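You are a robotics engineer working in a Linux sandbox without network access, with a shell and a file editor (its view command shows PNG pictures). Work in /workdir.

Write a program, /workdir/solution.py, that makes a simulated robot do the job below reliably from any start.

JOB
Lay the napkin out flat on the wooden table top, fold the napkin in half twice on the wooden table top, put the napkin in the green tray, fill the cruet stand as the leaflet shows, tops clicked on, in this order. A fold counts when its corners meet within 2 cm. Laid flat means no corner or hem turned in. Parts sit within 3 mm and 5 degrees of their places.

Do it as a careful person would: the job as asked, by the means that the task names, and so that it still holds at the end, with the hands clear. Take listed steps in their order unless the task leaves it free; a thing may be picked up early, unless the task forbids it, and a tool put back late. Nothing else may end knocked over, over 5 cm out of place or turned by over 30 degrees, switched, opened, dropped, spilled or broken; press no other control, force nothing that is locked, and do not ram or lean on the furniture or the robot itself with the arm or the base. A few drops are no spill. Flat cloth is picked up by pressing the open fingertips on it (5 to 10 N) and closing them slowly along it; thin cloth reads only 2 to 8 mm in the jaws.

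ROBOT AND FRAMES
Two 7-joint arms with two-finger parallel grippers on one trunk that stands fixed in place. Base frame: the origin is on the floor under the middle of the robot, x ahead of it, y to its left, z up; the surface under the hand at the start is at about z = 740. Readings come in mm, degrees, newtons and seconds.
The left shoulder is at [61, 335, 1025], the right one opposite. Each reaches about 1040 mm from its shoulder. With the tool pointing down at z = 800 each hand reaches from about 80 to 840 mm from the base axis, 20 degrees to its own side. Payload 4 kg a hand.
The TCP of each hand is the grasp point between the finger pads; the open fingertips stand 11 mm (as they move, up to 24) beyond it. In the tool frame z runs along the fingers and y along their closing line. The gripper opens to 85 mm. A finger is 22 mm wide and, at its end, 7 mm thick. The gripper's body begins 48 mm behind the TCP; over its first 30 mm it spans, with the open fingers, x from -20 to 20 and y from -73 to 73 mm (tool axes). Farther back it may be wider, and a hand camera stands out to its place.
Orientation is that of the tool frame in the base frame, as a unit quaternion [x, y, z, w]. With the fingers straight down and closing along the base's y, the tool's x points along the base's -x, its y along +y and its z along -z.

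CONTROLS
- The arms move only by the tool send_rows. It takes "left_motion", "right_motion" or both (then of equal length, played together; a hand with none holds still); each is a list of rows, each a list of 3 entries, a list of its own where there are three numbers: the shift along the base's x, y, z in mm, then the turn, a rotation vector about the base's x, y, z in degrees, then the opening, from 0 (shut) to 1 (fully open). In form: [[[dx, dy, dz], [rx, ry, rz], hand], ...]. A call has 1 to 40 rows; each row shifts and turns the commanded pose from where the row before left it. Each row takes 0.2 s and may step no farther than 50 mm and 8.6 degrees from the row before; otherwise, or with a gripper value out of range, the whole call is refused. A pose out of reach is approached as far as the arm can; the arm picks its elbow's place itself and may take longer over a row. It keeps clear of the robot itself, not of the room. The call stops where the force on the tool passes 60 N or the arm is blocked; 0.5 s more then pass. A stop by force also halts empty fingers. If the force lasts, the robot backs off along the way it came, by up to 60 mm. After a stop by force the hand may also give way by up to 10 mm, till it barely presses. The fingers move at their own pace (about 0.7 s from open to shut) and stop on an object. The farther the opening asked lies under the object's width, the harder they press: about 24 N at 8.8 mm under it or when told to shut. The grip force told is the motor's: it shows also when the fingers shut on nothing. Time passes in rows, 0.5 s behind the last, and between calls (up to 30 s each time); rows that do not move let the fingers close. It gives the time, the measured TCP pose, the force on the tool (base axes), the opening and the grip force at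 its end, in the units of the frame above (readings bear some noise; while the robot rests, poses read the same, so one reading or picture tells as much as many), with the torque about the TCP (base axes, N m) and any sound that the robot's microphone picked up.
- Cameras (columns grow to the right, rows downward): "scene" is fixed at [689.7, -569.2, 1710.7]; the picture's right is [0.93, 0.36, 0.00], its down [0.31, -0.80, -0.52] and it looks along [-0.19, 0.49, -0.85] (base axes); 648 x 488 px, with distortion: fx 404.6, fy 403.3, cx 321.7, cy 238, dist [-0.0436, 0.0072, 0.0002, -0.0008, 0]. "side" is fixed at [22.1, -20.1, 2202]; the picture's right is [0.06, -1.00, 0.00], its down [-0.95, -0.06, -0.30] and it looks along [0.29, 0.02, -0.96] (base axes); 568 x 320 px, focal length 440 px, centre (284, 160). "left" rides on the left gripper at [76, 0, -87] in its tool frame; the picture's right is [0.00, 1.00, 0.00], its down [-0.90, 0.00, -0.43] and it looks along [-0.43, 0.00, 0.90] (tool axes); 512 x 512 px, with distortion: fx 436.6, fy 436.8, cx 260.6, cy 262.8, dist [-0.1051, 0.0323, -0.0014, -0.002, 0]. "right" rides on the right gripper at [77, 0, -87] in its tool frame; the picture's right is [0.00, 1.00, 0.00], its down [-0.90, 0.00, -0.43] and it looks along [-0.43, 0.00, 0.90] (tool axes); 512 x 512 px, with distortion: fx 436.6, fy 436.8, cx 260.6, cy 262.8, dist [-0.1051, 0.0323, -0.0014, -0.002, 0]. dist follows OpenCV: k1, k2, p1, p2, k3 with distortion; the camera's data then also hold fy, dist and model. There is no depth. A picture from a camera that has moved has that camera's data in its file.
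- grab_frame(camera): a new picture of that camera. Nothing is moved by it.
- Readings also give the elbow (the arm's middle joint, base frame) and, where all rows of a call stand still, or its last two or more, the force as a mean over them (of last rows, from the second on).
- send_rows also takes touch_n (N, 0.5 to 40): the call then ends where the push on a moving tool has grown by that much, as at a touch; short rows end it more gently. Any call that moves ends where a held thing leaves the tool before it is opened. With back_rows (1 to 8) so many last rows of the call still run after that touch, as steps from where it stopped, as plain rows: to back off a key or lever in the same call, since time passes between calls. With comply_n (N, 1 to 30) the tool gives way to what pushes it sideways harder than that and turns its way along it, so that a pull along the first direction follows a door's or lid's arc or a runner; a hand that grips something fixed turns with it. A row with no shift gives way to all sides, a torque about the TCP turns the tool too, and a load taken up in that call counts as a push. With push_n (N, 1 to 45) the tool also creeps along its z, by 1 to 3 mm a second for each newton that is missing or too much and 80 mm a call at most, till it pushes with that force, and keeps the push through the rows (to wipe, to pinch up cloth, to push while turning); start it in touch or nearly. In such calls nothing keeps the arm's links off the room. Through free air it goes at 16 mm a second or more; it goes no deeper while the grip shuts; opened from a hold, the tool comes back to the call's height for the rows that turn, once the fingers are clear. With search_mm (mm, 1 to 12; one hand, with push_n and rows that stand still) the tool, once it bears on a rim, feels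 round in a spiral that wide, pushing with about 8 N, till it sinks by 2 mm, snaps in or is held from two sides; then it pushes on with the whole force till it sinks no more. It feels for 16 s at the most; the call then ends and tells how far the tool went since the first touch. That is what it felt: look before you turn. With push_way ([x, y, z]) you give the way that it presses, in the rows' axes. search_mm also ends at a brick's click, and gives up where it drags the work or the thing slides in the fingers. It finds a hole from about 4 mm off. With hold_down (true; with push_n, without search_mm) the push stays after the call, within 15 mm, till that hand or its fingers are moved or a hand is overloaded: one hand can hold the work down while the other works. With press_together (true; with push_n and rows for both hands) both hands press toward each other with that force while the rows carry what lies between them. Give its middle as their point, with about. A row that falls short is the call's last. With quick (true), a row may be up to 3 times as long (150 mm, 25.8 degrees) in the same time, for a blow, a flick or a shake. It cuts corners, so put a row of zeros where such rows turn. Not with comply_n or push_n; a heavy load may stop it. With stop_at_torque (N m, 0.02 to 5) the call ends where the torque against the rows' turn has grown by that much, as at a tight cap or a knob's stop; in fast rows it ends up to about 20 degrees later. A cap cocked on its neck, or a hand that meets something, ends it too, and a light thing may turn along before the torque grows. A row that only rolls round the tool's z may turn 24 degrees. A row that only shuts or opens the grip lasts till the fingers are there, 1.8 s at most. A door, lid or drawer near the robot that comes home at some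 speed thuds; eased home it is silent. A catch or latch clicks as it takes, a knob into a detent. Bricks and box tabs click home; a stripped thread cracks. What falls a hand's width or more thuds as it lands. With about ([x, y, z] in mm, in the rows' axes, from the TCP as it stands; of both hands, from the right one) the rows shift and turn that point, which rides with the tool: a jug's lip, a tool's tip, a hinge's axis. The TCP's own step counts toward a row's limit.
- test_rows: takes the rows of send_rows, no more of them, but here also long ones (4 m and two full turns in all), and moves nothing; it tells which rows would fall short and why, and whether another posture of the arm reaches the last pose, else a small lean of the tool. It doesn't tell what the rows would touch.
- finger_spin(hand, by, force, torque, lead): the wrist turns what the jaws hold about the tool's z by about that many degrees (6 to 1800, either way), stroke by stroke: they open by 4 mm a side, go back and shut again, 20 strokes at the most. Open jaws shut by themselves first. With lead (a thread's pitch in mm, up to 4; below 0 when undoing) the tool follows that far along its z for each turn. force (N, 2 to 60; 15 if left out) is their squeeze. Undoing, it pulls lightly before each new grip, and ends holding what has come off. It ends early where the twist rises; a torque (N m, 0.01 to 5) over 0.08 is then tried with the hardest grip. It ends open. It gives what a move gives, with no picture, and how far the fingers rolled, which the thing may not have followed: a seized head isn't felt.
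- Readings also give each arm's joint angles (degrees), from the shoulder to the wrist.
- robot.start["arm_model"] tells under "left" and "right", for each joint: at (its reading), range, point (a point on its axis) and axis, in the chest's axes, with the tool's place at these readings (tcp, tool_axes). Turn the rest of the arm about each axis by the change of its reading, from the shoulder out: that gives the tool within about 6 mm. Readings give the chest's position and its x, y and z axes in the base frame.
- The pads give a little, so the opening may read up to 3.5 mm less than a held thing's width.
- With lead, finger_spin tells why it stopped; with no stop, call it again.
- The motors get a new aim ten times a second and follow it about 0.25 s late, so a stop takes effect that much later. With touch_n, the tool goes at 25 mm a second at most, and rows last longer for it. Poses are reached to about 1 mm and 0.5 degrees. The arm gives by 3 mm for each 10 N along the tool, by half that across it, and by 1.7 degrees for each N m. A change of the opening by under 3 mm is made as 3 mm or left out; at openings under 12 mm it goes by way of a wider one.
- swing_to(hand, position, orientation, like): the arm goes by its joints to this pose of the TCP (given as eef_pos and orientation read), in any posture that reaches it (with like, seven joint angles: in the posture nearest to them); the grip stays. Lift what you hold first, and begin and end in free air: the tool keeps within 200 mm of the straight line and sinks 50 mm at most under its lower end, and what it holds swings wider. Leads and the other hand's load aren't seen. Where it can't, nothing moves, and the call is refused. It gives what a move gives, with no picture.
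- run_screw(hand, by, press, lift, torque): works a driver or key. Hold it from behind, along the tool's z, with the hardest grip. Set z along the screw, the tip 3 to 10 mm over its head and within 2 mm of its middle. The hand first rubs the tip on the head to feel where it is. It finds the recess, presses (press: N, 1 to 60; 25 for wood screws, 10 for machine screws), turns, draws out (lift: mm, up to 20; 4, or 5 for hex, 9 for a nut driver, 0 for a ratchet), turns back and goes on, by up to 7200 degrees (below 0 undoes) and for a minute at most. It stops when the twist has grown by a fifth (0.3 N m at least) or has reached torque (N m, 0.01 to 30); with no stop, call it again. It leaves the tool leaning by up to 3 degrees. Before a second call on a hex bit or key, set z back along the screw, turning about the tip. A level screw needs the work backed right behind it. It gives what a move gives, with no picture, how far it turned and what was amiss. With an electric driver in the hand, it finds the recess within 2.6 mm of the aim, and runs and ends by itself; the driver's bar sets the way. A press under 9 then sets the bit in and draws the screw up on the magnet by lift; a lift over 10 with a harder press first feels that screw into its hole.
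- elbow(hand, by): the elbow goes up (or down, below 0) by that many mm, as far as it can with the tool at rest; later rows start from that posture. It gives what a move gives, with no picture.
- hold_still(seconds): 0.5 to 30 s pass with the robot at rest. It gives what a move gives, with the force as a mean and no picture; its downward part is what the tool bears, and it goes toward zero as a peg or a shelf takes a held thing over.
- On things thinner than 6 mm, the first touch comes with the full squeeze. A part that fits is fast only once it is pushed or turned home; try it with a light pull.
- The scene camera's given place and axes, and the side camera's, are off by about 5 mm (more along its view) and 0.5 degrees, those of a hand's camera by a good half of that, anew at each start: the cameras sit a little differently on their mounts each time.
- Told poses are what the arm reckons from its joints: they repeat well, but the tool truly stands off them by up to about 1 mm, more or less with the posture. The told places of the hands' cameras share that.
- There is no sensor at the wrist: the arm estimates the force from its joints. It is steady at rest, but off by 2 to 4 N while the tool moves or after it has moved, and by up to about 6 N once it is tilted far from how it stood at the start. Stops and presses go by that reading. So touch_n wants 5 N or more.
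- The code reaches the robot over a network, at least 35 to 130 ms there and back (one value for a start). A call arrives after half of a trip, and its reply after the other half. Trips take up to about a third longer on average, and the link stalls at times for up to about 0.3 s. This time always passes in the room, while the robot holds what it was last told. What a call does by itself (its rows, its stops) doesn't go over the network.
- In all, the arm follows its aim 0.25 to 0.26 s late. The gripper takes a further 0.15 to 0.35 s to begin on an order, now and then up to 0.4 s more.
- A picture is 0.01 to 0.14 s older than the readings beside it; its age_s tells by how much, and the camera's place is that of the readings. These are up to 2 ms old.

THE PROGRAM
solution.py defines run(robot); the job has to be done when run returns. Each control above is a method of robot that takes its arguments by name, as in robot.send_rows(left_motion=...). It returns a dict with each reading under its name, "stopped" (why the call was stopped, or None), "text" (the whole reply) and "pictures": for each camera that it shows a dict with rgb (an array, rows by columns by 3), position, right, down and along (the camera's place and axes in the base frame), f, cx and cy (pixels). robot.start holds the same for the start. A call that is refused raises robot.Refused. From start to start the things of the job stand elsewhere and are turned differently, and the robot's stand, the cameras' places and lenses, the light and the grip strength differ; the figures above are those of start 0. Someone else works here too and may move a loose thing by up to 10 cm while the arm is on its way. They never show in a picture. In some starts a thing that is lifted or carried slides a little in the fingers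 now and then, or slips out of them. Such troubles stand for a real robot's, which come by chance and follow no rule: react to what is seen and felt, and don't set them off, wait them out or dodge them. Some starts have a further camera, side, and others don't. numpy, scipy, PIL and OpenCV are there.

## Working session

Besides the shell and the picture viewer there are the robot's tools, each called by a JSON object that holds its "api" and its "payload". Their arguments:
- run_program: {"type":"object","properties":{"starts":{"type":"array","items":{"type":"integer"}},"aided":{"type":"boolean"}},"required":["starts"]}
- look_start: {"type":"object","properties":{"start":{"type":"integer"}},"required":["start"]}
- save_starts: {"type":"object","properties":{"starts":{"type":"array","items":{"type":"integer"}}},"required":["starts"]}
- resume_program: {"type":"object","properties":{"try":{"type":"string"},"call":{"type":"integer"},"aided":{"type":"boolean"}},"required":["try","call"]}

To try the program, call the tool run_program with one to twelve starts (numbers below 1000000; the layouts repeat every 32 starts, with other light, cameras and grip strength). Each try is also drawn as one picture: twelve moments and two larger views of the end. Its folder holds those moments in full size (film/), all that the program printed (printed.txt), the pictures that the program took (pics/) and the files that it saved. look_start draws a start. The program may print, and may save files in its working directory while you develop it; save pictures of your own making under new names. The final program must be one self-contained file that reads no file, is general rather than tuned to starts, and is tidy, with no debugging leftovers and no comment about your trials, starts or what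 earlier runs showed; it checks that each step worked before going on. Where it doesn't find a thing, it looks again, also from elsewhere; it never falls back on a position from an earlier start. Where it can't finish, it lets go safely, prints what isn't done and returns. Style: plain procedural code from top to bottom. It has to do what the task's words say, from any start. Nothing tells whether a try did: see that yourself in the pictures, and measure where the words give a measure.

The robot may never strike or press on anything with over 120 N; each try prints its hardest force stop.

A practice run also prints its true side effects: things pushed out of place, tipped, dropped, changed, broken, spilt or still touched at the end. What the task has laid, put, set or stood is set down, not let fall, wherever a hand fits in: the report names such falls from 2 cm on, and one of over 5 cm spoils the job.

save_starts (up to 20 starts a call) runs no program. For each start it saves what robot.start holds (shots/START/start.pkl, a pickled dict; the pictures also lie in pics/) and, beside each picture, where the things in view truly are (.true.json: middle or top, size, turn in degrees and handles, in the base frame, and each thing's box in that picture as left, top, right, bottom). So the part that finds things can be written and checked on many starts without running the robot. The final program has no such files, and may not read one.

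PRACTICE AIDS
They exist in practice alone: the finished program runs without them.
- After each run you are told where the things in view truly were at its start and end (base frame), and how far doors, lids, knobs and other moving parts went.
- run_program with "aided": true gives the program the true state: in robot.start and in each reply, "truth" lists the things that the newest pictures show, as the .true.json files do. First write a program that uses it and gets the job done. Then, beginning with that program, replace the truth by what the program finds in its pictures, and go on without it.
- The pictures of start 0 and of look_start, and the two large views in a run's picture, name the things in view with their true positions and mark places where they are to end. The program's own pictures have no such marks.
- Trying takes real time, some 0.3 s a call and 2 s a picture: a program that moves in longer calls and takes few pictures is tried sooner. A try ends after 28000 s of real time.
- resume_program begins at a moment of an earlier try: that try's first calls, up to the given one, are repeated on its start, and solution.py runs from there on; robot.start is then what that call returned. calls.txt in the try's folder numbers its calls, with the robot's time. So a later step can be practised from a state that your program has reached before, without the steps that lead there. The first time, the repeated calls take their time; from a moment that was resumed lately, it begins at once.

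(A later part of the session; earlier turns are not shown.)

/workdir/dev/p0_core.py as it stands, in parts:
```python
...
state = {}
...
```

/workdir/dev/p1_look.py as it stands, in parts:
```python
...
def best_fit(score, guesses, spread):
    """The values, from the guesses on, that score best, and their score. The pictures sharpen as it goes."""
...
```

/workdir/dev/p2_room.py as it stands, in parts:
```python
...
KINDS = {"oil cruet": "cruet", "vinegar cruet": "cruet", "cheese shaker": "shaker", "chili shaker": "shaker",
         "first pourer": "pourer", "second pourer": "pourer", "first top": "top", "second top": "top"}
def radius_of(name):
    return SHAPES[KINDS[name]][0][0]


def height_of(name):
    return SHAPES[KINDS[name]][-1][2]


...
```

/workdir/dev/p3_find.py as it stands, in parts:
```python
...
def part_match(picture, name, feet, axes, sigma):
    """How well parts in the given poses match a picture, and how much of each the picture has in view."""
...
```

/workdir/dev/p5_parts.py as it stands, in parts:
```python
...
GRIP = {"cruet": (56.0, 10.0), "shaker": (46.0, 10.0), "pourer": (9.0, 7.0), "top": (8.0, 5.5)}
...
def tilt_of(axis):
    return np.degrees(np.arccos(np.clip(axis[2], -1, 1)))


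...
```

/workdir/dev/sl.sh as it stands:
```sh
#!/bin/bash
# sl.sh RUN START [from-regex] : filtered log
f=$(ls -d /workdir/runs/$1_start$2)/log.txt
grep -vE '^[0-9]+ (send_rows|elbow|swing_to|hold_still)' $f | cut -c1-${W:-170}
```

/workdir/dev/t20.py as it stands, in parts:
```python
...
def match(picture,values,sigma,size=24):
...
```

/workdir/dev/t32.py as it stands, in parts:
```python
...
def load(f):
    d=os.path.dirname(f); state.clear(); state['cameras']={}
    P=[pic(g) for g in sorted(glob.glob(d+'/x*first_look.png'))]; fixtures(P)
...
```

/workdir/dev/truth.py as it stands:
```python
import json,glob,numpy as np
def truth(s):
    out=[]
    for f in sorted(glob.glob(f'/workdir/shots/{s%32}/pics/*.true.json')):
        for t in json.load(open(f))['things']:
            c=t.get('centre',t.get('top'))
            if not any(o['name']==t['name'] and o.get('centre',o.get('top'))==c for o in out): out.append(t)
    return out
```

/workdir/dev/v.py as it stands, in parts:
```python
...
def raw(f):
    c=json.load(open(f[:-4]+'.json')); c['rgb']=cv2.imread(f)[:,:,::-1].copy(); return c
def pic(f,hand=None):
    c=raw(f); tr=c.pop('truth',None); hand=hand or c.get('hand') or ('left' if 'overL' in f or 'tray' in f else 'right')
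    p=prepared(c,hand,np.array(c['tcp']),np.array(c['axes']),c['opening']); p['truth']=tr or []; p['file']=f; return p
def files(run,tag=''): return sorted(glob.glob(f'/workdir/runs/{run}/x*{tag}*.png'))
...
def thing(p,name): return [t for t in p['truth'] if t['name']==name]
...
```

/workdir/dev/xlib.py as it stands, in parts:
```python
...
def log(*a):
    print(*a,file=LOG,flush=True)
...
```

```bash
cd /workdir; W=260 dev/sl.sh 082 560 | sed -n '/^lay_ready first/,/^recover/p' | head -40; ls runs/082_start567 | grep png | head -40 | tr '\n' ' '; ls runs/082_start560 | grep png | tr '\n' ' '; cat dev/mont.py
```

```text
lay_ready first pourer c262 t329
    c265 t336 r[496.3 -81.4 767.9] F[ 0. -1.  0.] o16.9 {'touch_n': 6}  the force on the tool changed by as much as w  
  depth -98.5
    c266 t337 r[496.3 -81.4 767.9] F[ 0. -2. -0.] o38.0    
  locate first pourer x041 [ 502. -102.  753.] tilt 90 to -83 s0.85 err [1.7 0.4 0. ] tilt 90
    elbow [  3.  47. -59.  82.  41.  74.  35.] -> [ 22.  36. -18.  82.  12.  64.  58.]
    c276 t349 r[ 502.4 -101.9  765. ] F[-1. -1.  2.] o48.4 {'touch_n': 9}   
    c277 t350 r[ 502.6 -102.3  764.9] F[-1. -0.  2.] o16.9    
  took first pourer foot [ 6.1 -0.  23.2] pitch -45 gf 39.7
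fit_in first pourer c278 t351
    elbow [-26.  64. -46. 101. -10.  32. 106.] -> [ -5.  53.  -9. 102. -56.  48. 143.]
  stand x042 [ 447. -322.  748.] s0.32 err [ 0.4 -0.6  0. ] -0.0
    c287 t362 r[ 441.1 -270.5  867.8] F[ 1. -1.  0.] o25.2 {'touch_n': 7}   
  stand x043 [ 447. -322.  748.] s0.32 err [ 0.4 -0.6  0. ] -0.0
    c296 t370 r[ 439.2 -270.4  875.8] F[3. 1. 1.] o25.2 {'touch_n': 7}  the force on the tool changed by as much as w  
    c297 t373 r[ 439.4 -270.9  866.5] F[2. 1. 1.] o25.2 {'push_n': 10, 'search_mm': 5, 'push_way': [0, 0, -1]}  it sank and bears again, or is held from two  ['the right tool went since the first touch: [-0.4, -0.3, -8.8]'] 
  stand x044 [ 447. -322.  748.] s0.32 err [ 0.4 -0.6  0. ] -0.0
    c306 t382 r[ 444.3 -270.5  877.6] F[ 3. -0.  2.] o25.2 {'touch_n': 7}  the force on the tool changed by as much as w  
    c307 t399 r[ 447.1 -267.   878. ] F[ 0. -2.  8.] o25.2 {'push_n': 10, 'search_mm': 5, 'push_way': [0, 0, -1]}  ['the right tool went since the first touch: [2.7, 3.8, 0.7]'] 
  LOST in fit_in
  LOST in mount
recover False c308 t401
film.png h008.png n008.png n011.png n015.png x001_first_look.png x002_first_look.png x003_survey.png x004_survey.png x005_locate-oil-cruet.png x006_locate-cheese-shaker.png x007_see_napkin.png x008_see_napkin.png x009_uncover_stand.png x010_see_napkin.png x011_see_napkin.png x012_locate_stand-44.png x013_locate_stand--46.png x014_see_napkin.png x015_see_napkin.png x016_survey.png x017_survey.png x018_locate_stand--46.png x019_locate-oil-cruet.png x020_locate_stand-330.png x021_locate_stand-330.png x022_locate_stand-330.png x023_survey.png x024_survey.png x025_locate-oil-cruet.png x026_locate_stand-330.png x027_locate_stand-330.png x028_locate_stand-330.png x029_locate_stand-330.png x030_survey.png x031_survey.png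 x032_survey.png x033_survey.png x034_survey.png x035_survey.png film.png h007.png h009.png h011.png h013.png n007.png n009.png n011.png n013.png n020.png x001_first_look.png x002_first_look.png x003_survey.png x004_survey.png x005_locate-oil-cruet.png x006_locate-cheese-shaker.png x007_see_napkin.png x008_uncover_stand.png x009_see_napkin.png x010_uncover_stand.png x011_see_napkin.png x012_uncover_stand.png x013_see_napkin.png x014_uncover_stand.png x015_survey.png x016_survey.png x017_locate_stand-26.png x018_locate_stand-25.png x019_see_napkin.png x020_see_napkin.png x021_survey.png x022_survey.png x023_locate_stand-23.png x024_locate-oil-cruet.png x025_locate_stand-15.png x026_locate_stand-15.png x027_sits_in_place-oil-cruet.png x028_locate-vinegar-cruet.png x029_locate_stand-0.png x030_locate_stand-0.png x031_sits_in_place-vinegar-cruet.png x032_locate-cheese-shaker.png x033_locate_stand-30.png x034_locate_stand-30.png x035_sits_in_place-cheese-shaker.png x036_locate-chili-shaker.png x037_locate_stand-15.png x038_locate_stand-15.png x039_sits_in_place-chili-shaker.png x040_locate-first-pourer.png x041_locate-first-pourer.png x042_locate_stand-30.png x043_locate_stand-30.png x044_locate_stand-30.png x045_survey.png x046_survey.png x047_locate-first-pourer.png x048_locate_stand-30.png x049_locate_stand-30.png x050_locate_stand-30.png x051_survey.png x052_survey.png x053_locate-first-pourer.png x054_locate_stand-30.png x055_locate_stand--21.png x056_locate-second-pourer.png x057_locate_stand-0.png x058_locate_stand--26.png import sys, cv2, numpy as np
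def mont(files, cols, scale=1.0, out='view/m.png', labels=None):
    ims=[]
    for i,f in enumerate(files):
        im=cv2.imread(f) if isinstance(f,str) else f.copy()
        if im is None: im=np.zeros((100,100,3),np.uint8)
        if scale!=1: im=cv2.resize(im,None,fx=scale,fy=scale,interpolation=cv2.INTER_AREA if scale<1 else cv2.INTER_CUBIC)
        lab=labels[i] if labels else (f[-32:] if isinstance(f,str) else str(i))
        cv2.putText(im,str(lab),(3,14),0,0.45,(0,255,255),1)
        ims.append(im)
    h=max(i.shape[0] for i in ims); w=max(i.shape[1] for i in ims)
    rows=(len(ims)+cols-1)//cols
    M=np.zeros((rows*h,cols*w,3),np.uint8)
    for i,im in enumerate(ims):
        M[(i//cols)*h:(i//cols)*h+im.shape[0],(i%cols)*w:(i%cols)*w+im.shape[1]]=im
    cv2.imwrite(out,M)
if __name__=='__main__':
    mont(sys.argv[4:],int(sys.argv[2]),float(sys.argv[3]),sys.argv[1])
```

```bash
cd /workdir; r=runs/082_start567; q=runs/082_start560; python3 dev/mont.py view/a.png 4 0.8 $r/x012* $r/x013* $r/x018* $r/x020* $r/x027* $r/x029* $r/x031* $r/x033* $q/x041* $q/x042* $q/x044* $q/x048*; W=260 dev/sl.sh 082 560 | sed -n '/^mount first pourer c322/,/^mount second/p' | grep -v elbow | cut -c1-230
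```

```text
mount first pourer c322 t421
  locate first pourer x047 [497. -95. 753.] tilt 90 to -151 s0.84 err [ 0.9 -0.7  0. ] tilt 90
    c330 t430 r[496.8 -95.4 764.4] F[-3. -2. -1.] o48.4 {'touch_n': 9}   
    c331 t432 r[496.2 -95.3 765.2] F[-4. -4.  1.] o16.9    
  took first pourer foot [ 6.2 -0.  23.4] pitch -45 gf 40.2
fit_in first pourer c332 t433
  stand x048 [ 446. -322.  748.] s0.32 err [-1.2 -0.9  0. ] -1.0
    c340 t443 r[ 440.9 -270.3  867.1] F[ 2. -0. -1.] o25.2 {'touch_n': 7}   
  stand x049 [ 446. -322.  748.] s0.32 err [-1.2 -0.9  0. ] -1.0
    c349 t453 r[ 439.1 -270.1  876.2] F[ 4. -2. -1.] o25.2 {'touch_n': 7}  the force on the tool changed by as much as w  
    c350 t456 r[ 440.3 -270.2  866.7] F[1. 1. 0.] o25.2 {'push_n': 10, 'search_mm': 5, 'push_way': [0, 0, -1]}  it sank and bears again, or is held from two  ['the right tool went since the first touch: [1.2, 0.1, -9.2]'] 
  stand x050 [ 446. -322.  748.] s0.32 err [-1.2 -0.9  0. ] -1.0
    c359 t465 r[ 443.7 -270.3  877.3] F[ 3.  0. -0.] o25.2 {'touch_n': 7}  the force on the tool changed by as much as w  
    c360 t482 r[ 439.3 -268.2  877.6] F[ 3. -2.  6.] o25.2 {'push_n': 10, 'search_mm': 5, 'push_way': [0, 0, -1]}  ['the right tool went since the first touch: [-4.5, 2.0, 0.5]'] 
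  LOST in fit_in
  LOST in mount
recover False c361 t484
set_aside first pourer c361 t484
    c364 t490 r[505.4 -91.9 764.8] F[-3. -3.  1.] o25.2 {'touch_n': 6}  the force on the tool changed by as much as w  
  depth -98.4
    c365 t491 r[505.7 -92.1 764.8] F[-2. -3. -0.] o38.5    
    c367 t493 r[505.7 -92.2 820.5] F[-4. -3. -1.] o50.4    
survey  c369 t497
mount first pourer c375 t504
  locate first pourer x053 [503. -95. 753.] tilt 90 to -150 s0.82 err [ 0.1 -1.   0. ] tilt 90
    c383 t515 r[501.5 -95.1 765. ] F[-3. -2. -2.] o48.4 {'touch_n': 9}   
    c384 t516 r[502.2 -95.  764.8] F[-2. -2. -1.] o16.9    
  took first pourer foot [ 6.4  0.  23. ] pitch -45 gf 39.7
fit_in first pourer c385 t517
  stand x054 [ 446. -322.  748.] s0.35 err [-1.2 -1.3  0. ] -0.5
    c394 t527 r[ 440.8 -271.   880.1] F[2. 0. 1.] o25.5 {'touch_n': 7}  the force on the tool changed by as much as w  
    c395 t529 r[ 441.3 -270.8  871. ] F[ 1. -1.  0.] o25.5 {'push_n': 10, 'search_mm': 5, 'push_way': [0, 0, -1]}  it sank and bears again, or is held from two  ['the right tool went since the first touch: [0.1, -0.1, -8.4]'] 
  depth -0.7
    c396 t530 r[ 441.3 -270.8  870.9] F[ 1. -1. -1.] o38.5    
press_home first pourer c397 t532
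    c401 t538 r[ 430.1 -277.   891.6] F[ 0. -2.  0.] o14.3 {'touch_n': 6}  the force on the tool changed by as much as w  
    c402 t540 r[ 431.3 -276.9  890. ] F[-2. -1. 23.] o14.3 {'push_n': 25}  ['heard: snap'] 
  stand x055 [ 446. -322.  748.] s0.35 err [-1.2 -0.8  0. ] -0.3
  PLACED first pourer true-seat [ 2.4 -0.5 -2. ] tilt 0
mount second pourer c407 t543
```

View /workdir/view/a.png

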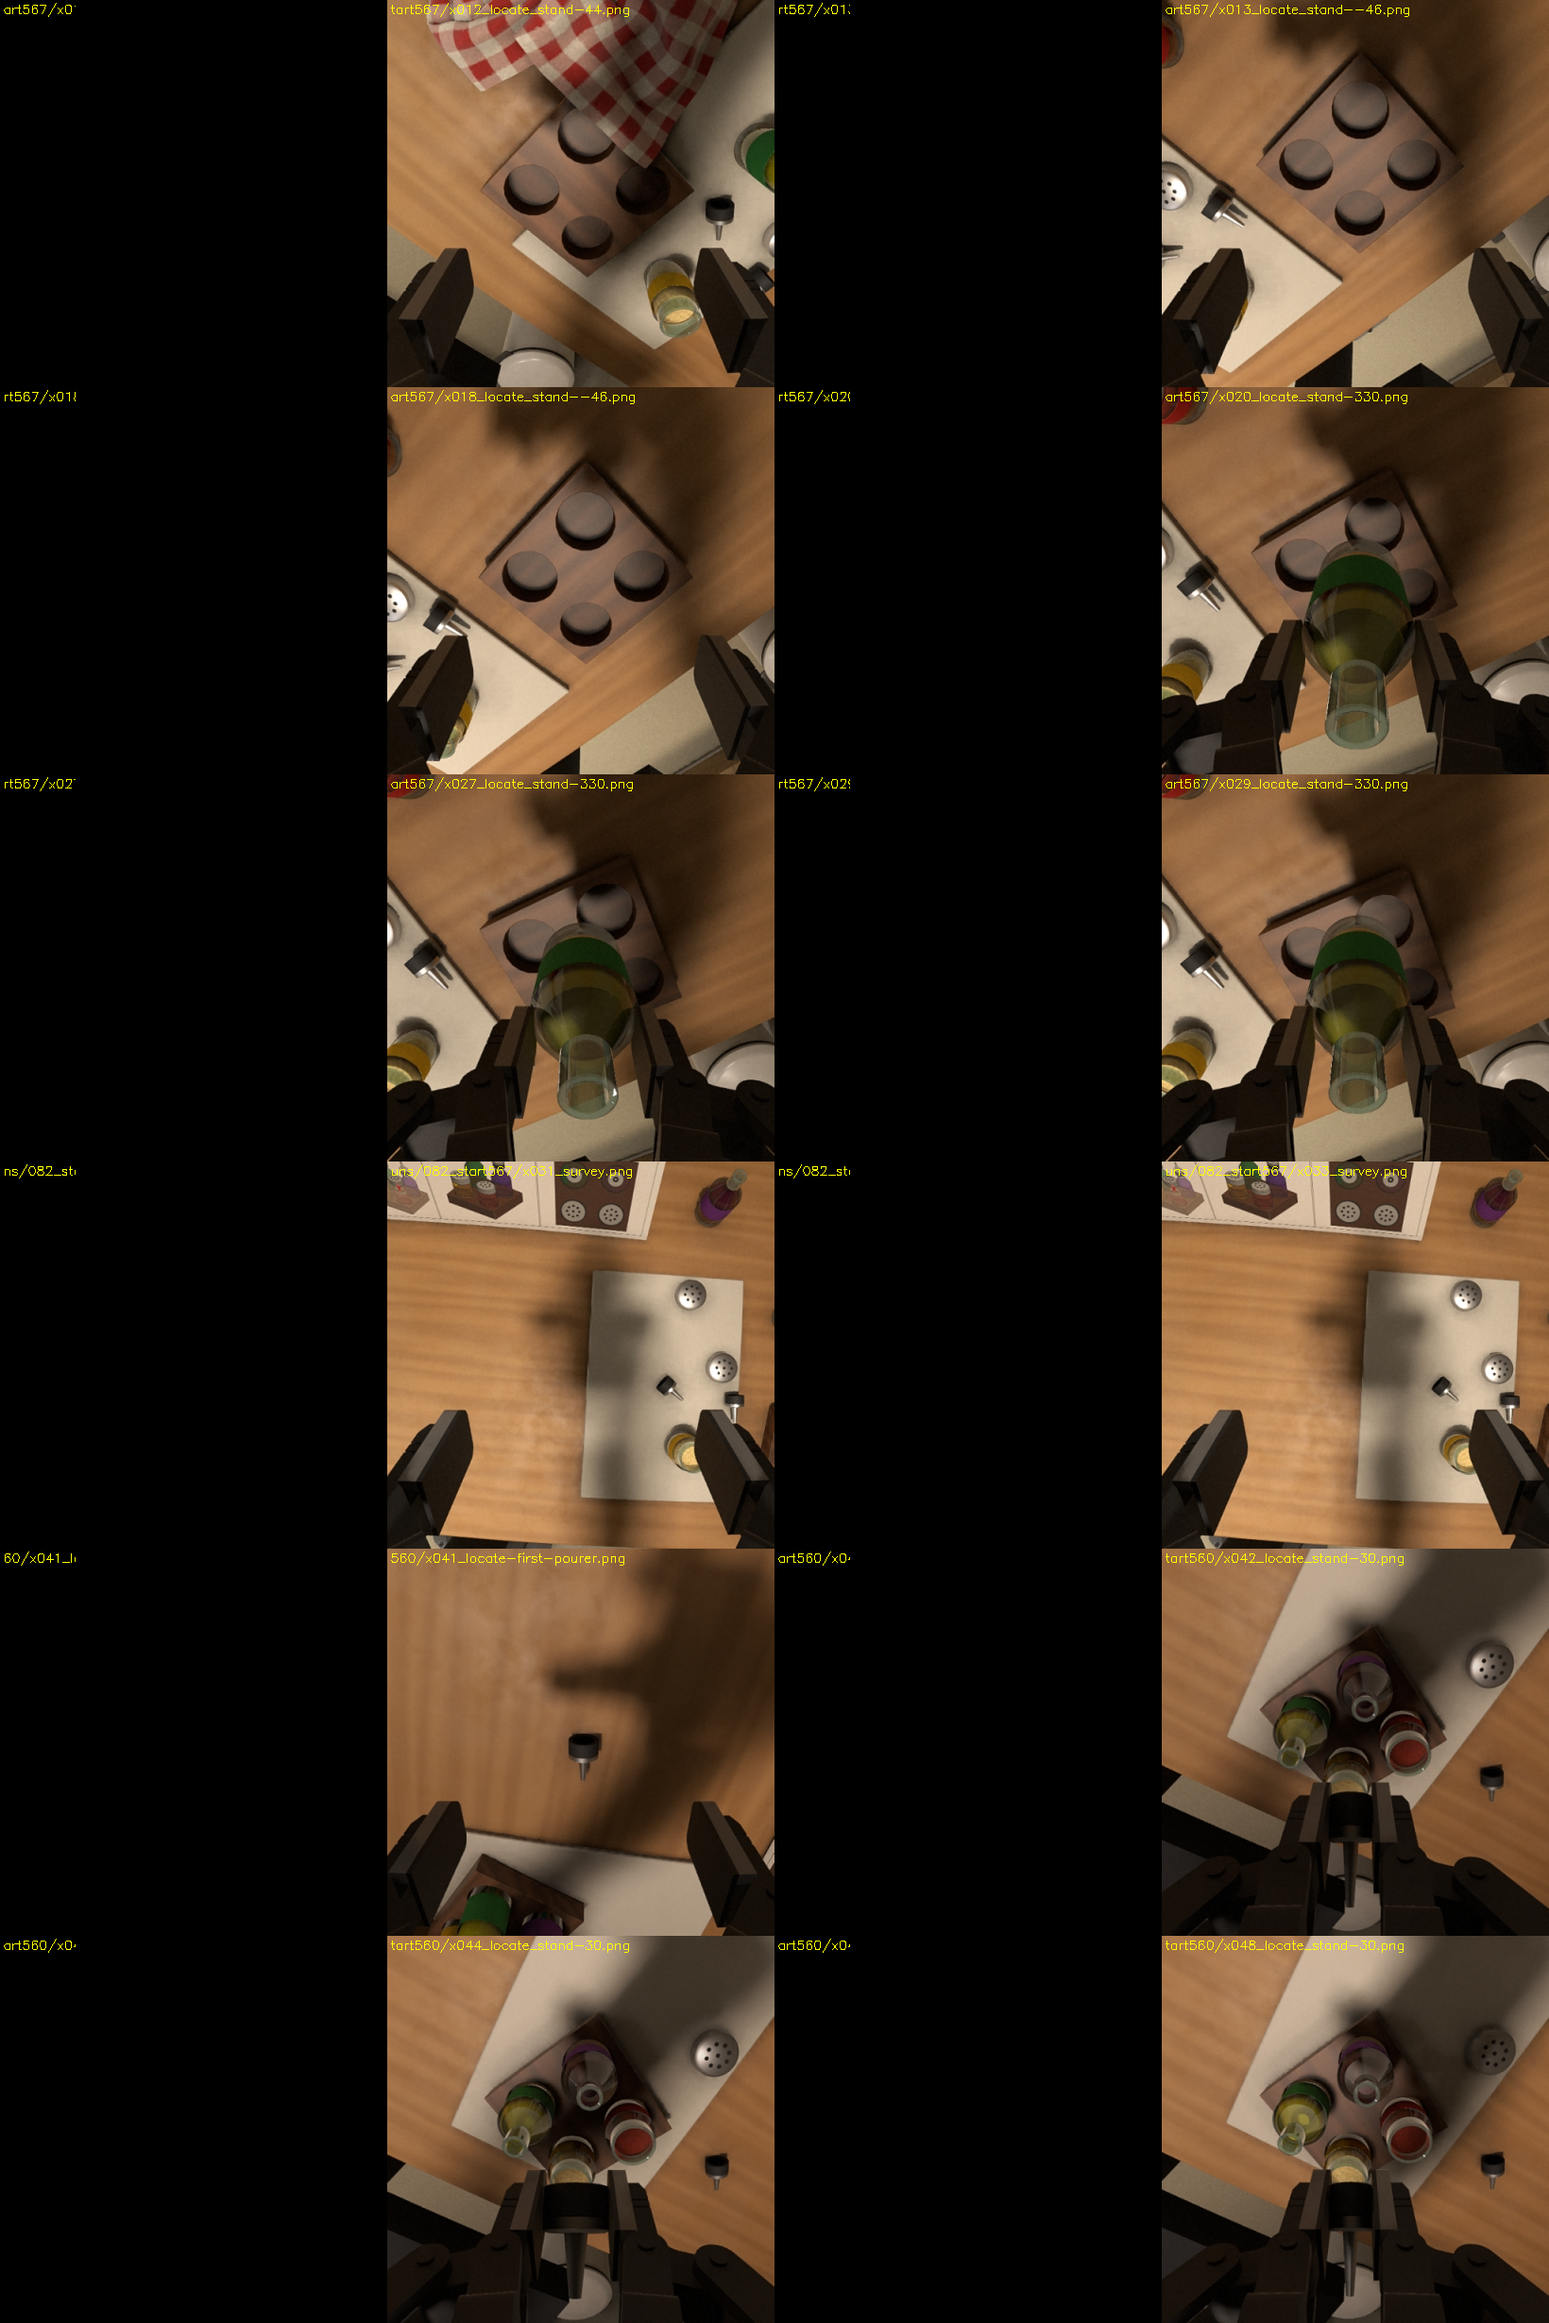

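```bash
cd /workdir; r=runs/082_start567; python3 dev/mont.py view/a.png 3 1.0 $r/x030*.png $r/x034*.png $r/x036*.png; cat dev/v.py
```

```text
import glob,json,numpy as np,cv2,sys,time
src=''.join(open(f).read() for f in sorted(glob.glob('/workdir/dev/p[0-8]*.py')))
exec(src,globals())
RUNS=sorted({p.split('/')[-1] for p in glob.glob('/workdir/runs/020_*')},key=lambda r:int(r.split('start')[1]))
def raw(f):
    c=json.load(open(f[:-4]+'.json')); c['rgb']=cv2.imread(f)[:,:,::-1].copy(); return c
def pic(f,hand=None):
    c=raw(f); tr=c.pop('truth',None); hand=hand or c.get('hand') or ('left' if 'overL' in f or 'tray' in f else 'right')
    p=prepared(c,hand,np.array(c['tcp']),np.array(c['axes']),c['opening']); p['truth']=tr or []; p['file']=f; return p
def files(run,tag=''): return sorted(glob.glob(f'/workdir/runs/{run}/x*{tag}*.png'))
def begin(run):
    state.clear(); state['cameras']={}
    return [pic(f) for f in files(run,'over')]
def thing(p,name): return [t for t in p['truth'] if t['name']==name]
def crop(p,centre,half=40,scale=4,marks=(),gain=1.0):
    u,v=project(p,centre); h=int(half); M=np.array([[scale,0,-(u-h)*scale],[0,scale,-(v-h)*scale]],float)
    im=cv2.warpAffine(np.clip(p['rgb'][:,:,::-1]*gain,0,255).astype(np.uint8),M,(2*h*scale,2*h*scale),flags=cv2.INTER_CUBIC)
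    for pts,col in marks:
        for q in project(p,np.asarray(pts,float).reshape(-1,3)): cv2.circle(im,tuple(np.round(M@[*q,1]).astype(int).tolist()),1,col,-1)
    return im
from mont import mont
from truth import truth
np.set_printoptions(suppress=True,linewidth=170,precision=1)
def tr0(run,name): return [t for t in truth(int(run.split('start')[1])) if t['name']==name]
def fixtures(P):
    b=state['board']=find_patch(P,'grey',BOARD,748,np.array([500,-375]),160,[-4,0,4])
    state['tray']=find_patch(P,'tray',TRAY,760,b['foot'][:2]+[-80,610],120,range(-20,21,5)); state['leaflet']=find_leaflet(P)
```

View /workdir/view/a.png

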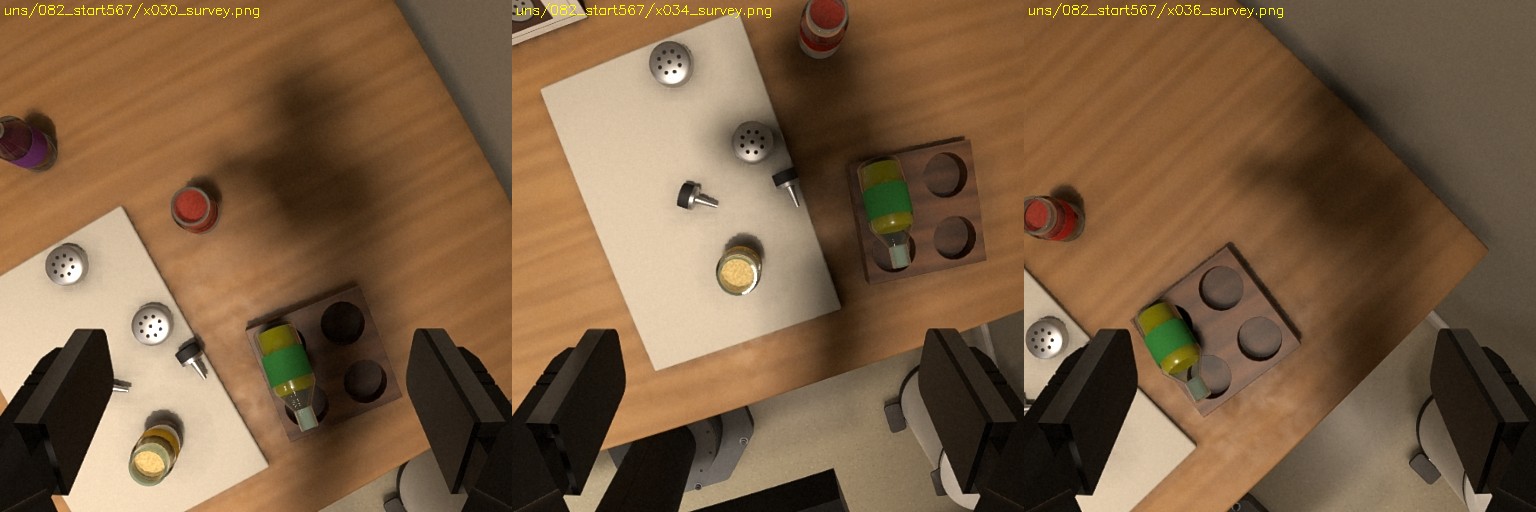

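```bash
cd /workdir/dev; cat > t36.py <<'EOF'
from v import *
import re
def seen_in_hand(picture, held, point, axes):
    name=held['name']; along=GRIP[KINDS[name]][0]
    def poses(values):
        axis = np.c_[np.sin(np.radians(values[:, 2])), 0 * values[:, 2], -np.cos(np.radians(values[:, 2]))]
        return np.c_[values[:, 0], 0 * values[:, 0], values[:, 1]] - axis * along, axis
    def score(values, sigma):
        feet, ax = poses(values)
        return part_match(picture, name, point + feet @ axes.T, ax @ axes.T, 2*sigma)[0]
    pitch = np.degrees(np.arctan2(held["axis"][0], -held["axis"][2]))
    mid=held['foot']+held['axis']*along
    g=np.array([(*(mid-held['axis']*s+np.array([held['axis'][2],0,-held['axis'][0]])*x)[::2],pitch+p) for s in np.arange(-9,28,3) for x in (-6,-3,0,3,6) for p in range(-15,16,5)])
    v,m=best_fit(score,g,[1.5,1.5,2.5])
    f,a=poses(v[None]); return f[0],a[0],m
ims=[]
for run in sorted(glob.glob('/workdir/runs/082_*')):
    run=run.split('/')[-1]; state.clear(); state['cameras']={}; pic(files(run,'first_look')[1])
    held=None
    for l in open(f'/workdir/runs/{run}/log.txt'):
        m=re.match(r'  took (\w+ \w+) foot \[(.*)\] pitch (-?\d+)',l)
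        if m: p=np.radians(int(m[3])); held={'name':m[1],'foot':np.array(m[2].split(),float),'axis':np.array([np.sin(p),0,-np.cos(p)])}
        m=re.match(r'  stand (x\d+)',l)
        if m and held:
            f=glob.glob(f'/workdir/runs/{run}/{m[1]}*.png')[0]; c=raw(f)
            if c['opening']>50 or abs(c['opening']-2*radius_of(held['name']))>11 : continue
            p=pic(f); pt,ax=np.array(c['tcp']),np.array(c['axes']); n=held['name']
            T=thing(p,{'pourer':'pourer','top':'shaker top'}.get(KINDS[n],n)); T=[t for t in T if np.linalg.norm(t['centre']-pt)<70]
            ft,a,s=seen_in_hand(p,held,pt,ax); h=height_of(n)/2
            nom=held['foot']+held['axis']*h; est=ft+a*h
            tr=(T[0]['centre']-pt)@ax if T else None
            print(run[-3:],m[1],f'{n:13}',f"o{c['opening']:.0f} s{s:.2f}",'est-nom',est-nom,f"dp {np.degrees(np.arctan2(a[0],-a[2])-np.arctan2(held['axis'][0],-held['axis'][2])):.0f}",*(('true-nom',tr-nom,f"dtilt true {T[0]['tilt']-tilt_of(ax@held['axis']):.0f} est {tilt_of(ax@a)-tilt_of(ax@held['axis']):.0f}") if T else ()))
EOF
python3 t36.py > /tmp/o.txt; for k in cruet shaker pourer top; do grep $k /tmp/o.txt | cut -c1-125 | awk 'NR%2==1 || /^56[07]/' | head -22; done
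```

```text
547 x015 oil cruet     o44 s0.74 est-nom [-2.7  0.   8. ] dp -2 true-nom [ 1.5 -0.3 -0.1] dtilt true 1 est 1
551 x014 oil cruet     o45 s0.71 est-nom [0.3 0.  3.1] dp -2 true-nom [ 1.9 -0.6 -0.1] dtilt true -0 est 2
552 x014 oil cruet     o45 s0.81 est-nom [-0.6  0.   3.9] dp -2 true-nom [ 1.6 -0.4 -0.1] dtilt true 1 est 2
556 x015 oil cruet     o45 s0.83 est-nom [-3.2  0.   5.6] dp -3 true-nom [ 0.8 -0.2 -0.6] dtilt true -0 est 3
560 x025 oil cruet     o45 s0.83 est-nom [-0.7  0.   4. ] dp -3 true-nom [ 0.4 -0.3 -0.1] dtilt true -0 est 2
560 x029 vinegar cruet o44 s0.72 est-nom [-1.9  0.   1. ] dp -1 true-nom [-1.9 -0.5 -0.1] dtilt true -0 est -1
561 x015 oil cruet     o44 s0.66 est-nom [-0.5  0.   1.8] dp 1 true-nom [-0.7  0.4  1.4] dtilt true -0 est 1
564 x015 oil cruet     o44 s0.77 est-nom [-2.4  0.   4.8] dp -3 true-nom [ 1.  -0.7  0.1] dtilt true -0 est 3
565 x014 oil cruet     o44 s0.72 est-nom [-1.9  0.   4.1] dp -3 true-nom [ 0.3 -0.3 -0.6] dtilt true -0 est 3
567 x020 oil cruet     o44 s0.79 est-nom [-1.4  0.  23.9] dp -2 true-nom [ 1.8 -0.9 17.3] dtilt true 1 est 2
567 x021 oil cruet     o44 s0.79 est-nom [-1.9  0.  24.6] dp -2 true-nom [ 1.  -0.4 17.6] dtilt true 1 est 2
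567 x022 oil cruet     o44 s0.76 est-nom [-1.9  0.  23.8] dp -2 true-nom [ 1.2 -0.8 17.2] dtilt true 1 est 1
567 x027 oil cruet     o40 s0.72 est-nom [-1.3  0.  29.3] dp -2 true-nom [ 1.3 -0.3 23. ] dtilt true 1 est 1
567 x028 oil cruet     o38 s0.82 est-nom [-1.  0. 31.] dp -4 true-nom [ 1.9 -0.5 23.7] dtilt true 2 est 3
567 x029 oil cruet     o36 s0.86 est-nom [-0.3  0.  33. ] dp -5 true-nom [ 2.7 -0.6 26.2] dtilt true 3 est 4
567 x058 vinegar cruet o44 s0.53 est-nom [-9.2  0.  20.9] dp -1 true-nom [ 0.9 -0.1  0.8] dtilt true 0 est -1
568 x020 vinegar cruet o45 s0.81 est-nom [-2.5  0.   8.1] dp -8 true-nom [ 0.2  0.1 -1.3] dtilt true -1 est 8
570 x021 vinegar cruet o44 s0.73 est-nom [-3.   0.   6.7] dp -4 true-nom [-0.3 -0.3  0. ] dtilt true 0 est 3
575 x020 vinegar cruet o45 s0.48 est-nom [-9.1  0.  20.2] dp -2 true-nom [-0.2 -0.1  0.3] dtilt true -0 est -2
547 x023 cheese shaker o45 s0.93 est-nom [-2.8  0.   5. ] dp 4 true-nom [ 1.1  0.9 -0. ] dtilt true -0 est 4
551 x028 cheese shaker o44 s0.91 est-nom [ 1.  0. -0.] dp 3 true-nom [ 2.1 -0.4  0. ] dtilt true -0 est 2
552 x022 cheese shaker o45 s0.94 est-nom [-0.4  0.   0.3] dp 2 true-nom [ 1.4  0.1 -0.2] dtilt true 1 est 2
556 x026 cheese shaker o44 s0.98 est-nom [-1.2  0.   0.1] dp 2 true-nom [ 1.3 -0.6 -0.1] dtilt true 1 est 2
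560 x033 cheese shaker o44 s1.03 est-nom [0.  0.  0.6] dp 2 true-nom [ 1.4  0.1 -0.2] dtilt true -0 est 2
560 x037 chili shaker  o44 s0.81 est-nom [-5.8  0.  19.1] dp -1 true-nom [ 2.8  0.1 -0.2] dtilt true 0 est -1
561 x023 cheese shaker o45 s0.93 est-nom [-0.6  0.   2.2] dp 5 true-nom [ 2.   0.2 -0. ] dtilt true 1 est 5
561 x031 chili shaker  o45 s0.96 est-nom [-1.5  0.   0.8] dp 7 true-nom [1.  0.9 0.4] dtilt true -0 est 7
564 x027 chili shaker  o45 s0.93 est-nom [-2.5  0.  -0.9] dp 7 true-nom [ 1.1 -0.5  0. ] dtilt true 1 est 6
565 x029 chili shaker  o44 s0.98 est-nom [-0.3  0.   0.4] dp 1 true-nom [ 2.   0.6 -0.3] dtilt true -0 est 1
567 x062 cheese shaker o45 s0.95 est-nom [-0.7  0.   1. ] dp 7 true-nom [ 2.7  0.  -0.2] dtilt true -0 est 7
568 x024 cheese shaker o45 s0.95 est-nom [-3.6  0.   0.5] dp 8 true-nom [ 0.2  1.  -0.6] dtilt true 1 est 7
570 x025 cheese shaker o44 s0.88 est-nom [-1.7  0.   0.2] dp 7 true-nom [ 0.8 -0.5  0.3] dtilt true -0 est 7
575 x024 cheese shaker o45 s0.92 est-nom [-2.9  0.  -0. ] dp 6 true-nom [-0.2 -0.   0. ] dtilt true 1 est 6
547 x031 first pourer  o17 s0.47 est-nom [-6.1  0.  10.3] dp 7 true-nom [1.5 0.1 1.3] dtilt true 1 est -7
551 x036 first pourer  o18 s0.41 est-nom [-3.7  0.   9.7] dp 10 true-nom [ 2.2 -0.2  1.4] dtilt true 0 est -10
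552 x030 first pourer  o17 s0.51 est-nom [-7.8  0.  10.1] dp -11 true-nom [ 0.2 -0.3  0.7] dtilt true 0 est 11
556 x034 first pourer  o17 s0.48 est-nom [-9.3  0.  14.8] dp 3 true-nom [-0.5  0.7  1. ] dtilt true -0 est 3
556 x041 second pourer o17 s0.48 est-nom [-8.   0.  10.4] dp 3 true-nom [ 0.8 -0.1  0.1] dtilt true -0 est -3
560 x042 first pourer  o17 s0.43 est-nom [-10.1   0.    7.1] dp 13 true-nom [-1.9  0.  -2. ] dtilt true 0 est -13
560 x043 first pourer  o25 s0.74 est-nom [-4.2  0.  -0.1] dp -22 true-nom [-1.9 -0.5 -2.4] dtilt true 1 est 22
560 x044 first pourer  o25 s0.77 est-nom [-6.8  0.   1.2] dp -22 true-nom [-3.4 -0.4 -3.2] dtilt true 1 est 22
560 x048 first pourer  o17 s0.38 est-nom [-10.    0.    4.8] dp 10 true-nom [-2.9 -0.2 -3. ] dtilt true 3 est -10
560 x049 first pourer  o25 s0.79 est-nom [-4.3  0.  -1.8] dp -21 true-nom [-2.9 -0.3 -3. ] dtilt true 2 est 21
560 x050 first pourer  o25 s0.83 est-nom [-9.8  0.   5.3] dp -12 true-nom [-4.2  0.2 -3.8] dtilt true 5 est 12
560 x054 first pourer  o17 s0.35 est-nom [-5.7  0.   7.1] dp 18 true-nom [0.5 0.  0.9] dtilt true -0 est -18
560 x057 second pourer o17 s0.44 est-nom [-6.6  0.   8.5] dp 11 true-nom [-0.5 -0.1  0.7] dtilt true -0 est -11
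561 x039 second pourer o18 s0.58 est-nom [-16.6   0.   18.1] dp -8 true-nom [-0.1 -0.2 -0.4] dtilt true 0 est -8
564 x034 second pourer o17 s0.44 est-nom [-16.9   0.   20.3] dp -0 true-nom [ 1.2  0.1 -1. ] dtilt true 1 est -0
565 x057 second pourer o17 s0.55 est-nom [-6.6  0.   8.9] dp 11 true-nom [ 1.   0.2 -0.1] dtilt true -5 est -11
568 x033 first pourer  o25 s0.86 est-nom [-5.7  0.   3. ] dp -3 true-nom [-1.8  0.5 -2.2] dtilt true 4 est 3
570 x034 first pourer  o18 s0.48 est-nom [-8.3  0.  11.3] dp 11 true-nom [-2.9 -0.1  0.6] dtilt true 2 est 11
575 x032 first pourer  o17 s0.52 est-nom [-11.1   0.   11.6] dp -14 true-nom [-0.6  0.5  0.3] dtilt true -0 est 14
547 x037 first top     o44 s0.80 est-nom [-1.8  0.   2. ] dp 1 true-nom [ 0.5 -0.2 -0.6] dtilt true -0 est 1
551 x042 first top     o44 s0.67 est-nom [ 1.  0. -0.] dp -1 true-nom [1.4 0.3 0.2] dtilt true 1 est 1
552 x036 first top     o44 s0.66 est-nom [-0.2  0.   0.7] dp 3 true-nom [ 1.1 -0.3  0.5] dtilt true -0 est 2
552 x040 second top    o44 s0.57 est-nom [-0.9  0.  -2.2] dp 8 true-nom [ 0.5 -0.1 -1.2] dtilt true 13 est 8
556 x047 second top    o44 s0.71 est-nom [-0.7  0.  -0.1] dp 0 true-nom [ 1.  -0.4 -0.2] dtilt true -0 est 0
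561 x045 second top    o44 s0.79 est-nom [-0.7  0.   2.7] dp 4 true-nom [0.8 0.4 0.8] dtilt true 1 est 4
564 x037 first top     o44 s0.73 est-nom [-0.2  0.  -0.4] dp 2 true-nom [ 0.5  0.  -0.2] dtilt true -0 est 2
565 x060 first top     o44 s0.56 est-nom [0.7 0.  0.2] dp 4 true-nom [ 1.2 -0.4  0.2] dtilt true -0 est 4
568 x039 first top     o44 s0.73 est-nom [-1.5  0.   0.4] dp 3 true-nom [-1.5  0.   0. ] dtilt true 2 est 3
570 x040 first top     o44 s0.82 est-nom [-0.5  0.   2.6] dp 4 true-nom [ 1.3 -0.3 -0.6] dtilt true -0 est 4
575 x038 first top     o45 s0.79 est-nom [-2.3  0.   0.2] dp -4 true-nom [-0.7  0.9 -0.1] dtilt true -0 est 4
```

```bash
cd /workdir; tail -2 runs/081_start512/joints.txt; grep -E '^[0-9]+ send_rows' runs/082_start560/log.txt | tail -2; echo; for f in runs/08[12]_*/joints.txt runs/082*/log.txt; do grep -B1 swing_to $f | sed -E 's/ l \[[^]]*\] \[[^]]*\]//' | paste - - | cut -c1-190 | head -2; done | head -24; for k in cruet shaker pourer top; do echo $k $(cat runs/082*/log.txt | awk -v k=$k '/^fit_in/{on=($3==k); if(on)n++} /^(press_home|mount|recover)/{on=0} on&&/search_mm/{s++} END{print n,s}'); done; python3 - <<'EOF'
import pickle
s=pickle.load(open('/workdir/shots/0/start.pkl','rb')); print(s['arm_model']['right']['range'])
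EOF
```

```text
176 send_rows 278.5 l [ 481.  400. 1050.] [-21.  17. -16.  86.   5.  77.   5.] r [299.  -1. 891.] [  89.   21.   14.  130. -115.  -31.  -44.]
178 send_rows 284.3 l [ 480.  400. 1050.] [-21.  17. -16.  86.   5.  77.   5.] r [ 480. -430. 1050.] [ -57.   38.  -80.   84. -143.  -89.  159.]
440 send_rows 580.3 l [ 480.  400. 1050.] [-15.  17.  -7.  86.   2.  78.   8.] r [ 482. -340.  984.] [  48.   38.   83.   97.  141.  -80. -165.]
443 send_rows 583.6 l [ 480.  400. 1050.] [-15.  17.  -7.  86.   2.  78.   8.] r [ 480. -430. 1050.] [  32.   29.   74.   87.  152.  -85. -138.]

155 send_rows 255.3 r [ 479. -431. 1050.] [ -56.   34.  -74.   84. -148.  -87.  163.]	156 swing_to 274.3 r [ 480. -430. 1050.] [-12.  17.   2.  85.  -0.  78.  14.]
173 send_rows 270.1 r [ 479. -430. 1051.] [ -57.   35.  -76.   84. -146.  -87.  162.]	174 swing_to 281.3 r [ 480. -430. 1049.] [-13.  17.   1.  85.  -0.  77.  14.]
--	380 send_rows 650.2 r [ 481. -430. 1051.] [ -56.   35.  -74.   83. -148.  -87.  163.]
49 send_rows 65.2 r [ 481. -430. 1050.] [125. -25. 121.  87.  21.  80.  -5.]	50 swing_to 72.0 r [ 481. -430. 1050.] [-10.  17.   4.  85.  -1.  78.  14.]
--	261 send_rows 463.1 r [ 480. -430. 1050.] [ 117.  -40.   93.   87. -140.  -90.  156.]
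176 send_rows 311.3 r [ 481. -428. 1051.] [ -54.   32.  -69.   83. -151.  -85.  166.]	177 swing_to 322.1 r [ 480. -430. 1050.] [-10.  17.   5.  85.  -2.  78.  15.]
139 send_rows 227.0 r [ 480. -430. 1049.] [118. -40.  93.  87.  40.  91. -24.]	140 swing_to 233.5 r [ 480. -430. 1050.] [-11.  17.   3.  86.  -1.  77.  14.]
44 send_rows 56.3 r [ 480. -431. 1051.] [127. -23. 126.  87.  19.  80.  -2.]	45 swing_to 63.2 r [ 480. -430. 1050.] [-11.  17.   3.  85.  -1.  78.  14.]
361 send_rows 436.9 r [ 480. -430. 1050.] [ -57.   37.  -80.   84. -143.  -88.  159.]	362 swing_to 449.8 r [ 480. -430. 1050.] [-11.  17.   4.  85.  -1.  78.  15.]
cruet 26 8
shaker 24 3
pourer 25 13
top 20 11
[[-175.0, 175.0], [-126.0, 126.0], [-175.0, 175.0], [2.0, 145.0], [-175.0, 175.0], [-117.0, 117.0], [-175.0, 175.0]]
```

```bash
cd /workdir; for s in 547 551 552 556 561 564 565 568 570 575; do echo "== $s $(dev/sl.sh 082 $s | grep -E 'LOST in|recover|lay_ready|Not done|UNFIN|CRASH|sits.*False|heard: [^s]|60 N|blocked|DONE (clear|fill)' | cut -c1-60 | tr '\n' ';')"; done; W=230 dev/sl.sh 082 565 | sed -n '/^mount first pourer/,$p' | grep -vE 'elbow|^  stand|depth' | grep -vE "^    c.*(touch_n': 9|o[0-9.]+    $)" | cut -c1-210 | head -50
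```

```text
== 547 DONE clear_work_area t81 real 139;DONE fill_stand t365 real 704;
== 551 DONE clear_work_area t68 real 110;  LOST in take;  LOST in mount;recover False c147 t185;DONE fill_stand t389 real 747;
== 552 DONE clear_work_area t68 real 116;DONE fill_stand t401 real 804;
== 556 DONE clear_work_area t91 real 160;  LOST in locate_stand;  LOST in fit_in;  LOST in mount;recover False c129 t175;    c232 t309 r[ 481.3 -459.8  896.9] F[-2.  3.  0.] o17.2  ;  LOST in fit_in;  LOST in mount;recover False c232 t309;DONE fill_stand t487 real 924;
== 561 DONE clear_work_area t91 real 150;  LOST in fit_in;  LOST in mount;recover False c184 t255;lay_ready first pourer c234 t312;DONE fill_stand t495 real 940;
== 564 DONE clear_work_area t80 real 134;DONE fill_stand t395 real 733;
== 565 DONE clear_work_area t65 real 99;  LOST in take;  LOST in mount;recover False c228 t261;  LOST in take;  LOST in mount;recover False c246 t286;  LOST in take;  LOST in mount;recover False c263 t308;  LOST in take;  LOST in mount;recover False c280 t330;  LOST in take;  LOST in mount;recover False c297 t355;  LOST in take;  LOST in mount;recover False c314 t378;  LOST in take;  LOST in mount;recover False c331 t400;DONE fill_stand t504 real 860;
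== 568 DONE clear_work_area t80 real 126;lay_ready vinegar cruet c127 t152;DONE fill_stand t420 real 791;
== 570 DONE clear_work_area t87 real 137;lay_ready oil cruet c104 t138;lay_ready chili shaker c199 t240;DONE fill_stand t432 real 769;
== 575 DONE clear_work_area t88 real 150;DONE fill_stand t389 real 725;
mount first pourer c190 t216
  locate first pourer x032 [ 439. -530.  753.] tilt 90 to 68 s0.85 err [-1.3 -0.3  0. ] tilt 90
  took first pourer foot [ 7.5  0.  21.4] pitch -60 gf 31.7
fit_in first pourer c200 t225
    c209 t238 r[ 487.9 -236.3  867.3] F[0. 2. 2.] o25.5 {'touch_n': 7}  the force on the tool changed by as much as w  
press_home first pourer c211 t241
    c215 t246 r[ 484.7 -250.1  891.8] F[-0.  1.  0.] o13.5 {'touch_n': 6}  the force on the tool changed by as much as w  
    c216 t248 r[ 485.9 -249.8  890.1] F[-4.  0. 26.] o14.0 {'push_n': 25}  ['heard: snap'] 
  PLACED first pourer true-seat [-0.2  0.9 -2. ] tilt 0
mount second pourer c220 t250
  locate second pourer x035 [ 501. -527.  753.] tilt 90 to 74 s0.82 err [-1.5  0.   0. ] tilt 90
  LOST in take
  LOST in mount
recover False c228 t261
survey  c231 t266
mount second pourer c238 t274
  locate second pourer x038 [ 502. -528.  753.] tilt 93 to 74 s0.80 err [-1.3 -0.7 -0.2] tilt 90
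  LOST in take
  LOST in mount
recover False c246 t286
survey  c249 t290
mount second pourer c255 t298
  locate second pourer x041 [ 502. -527.  753.] tilt 90 to 74 s0.79 err [-1.4 -0.2  0. ] tilt 90
  LOST in take
  LOST in mount
recover False c263 t308
survey  c266 t313
mount second pourer c272 t319
  locate second pourer x044 [ 501. -529.  753.] tilt 95 to 77 s0.78 err [-2.2 -1.7 -0.4] tilt 90
  LOST in take
  LOST in mount
recover False c280 t330
survey  c283 t335
mount second pourer c289 t342
  locate second pourer x047 [ 502. -528.  753.] tilt 93 to 74 s0.80 err [-1.1 -0.7 -0.2] tilt 90
  LOST in take
  LOST in mount
recover False c297 t355
survey  c300 t360
mount second pourer c306 t367
  locate second pourer x050 [ 502. -527.  753.] tilt 90 to 74 s0.79 err [-1.4 -0.1  0. ] tilt 90
  LOST in take
  LOST in mount
recover False c314 t378
survey  c317 t382
mount second pourer c323 t389
  locate second pourer x053 [ 501. -527.  753.] tilt 90 to 75 s0.78 err [-1.6 -0.4  0. ] tilt 90
  LOST in take
  LOST in mount
recover False c331 t400
```

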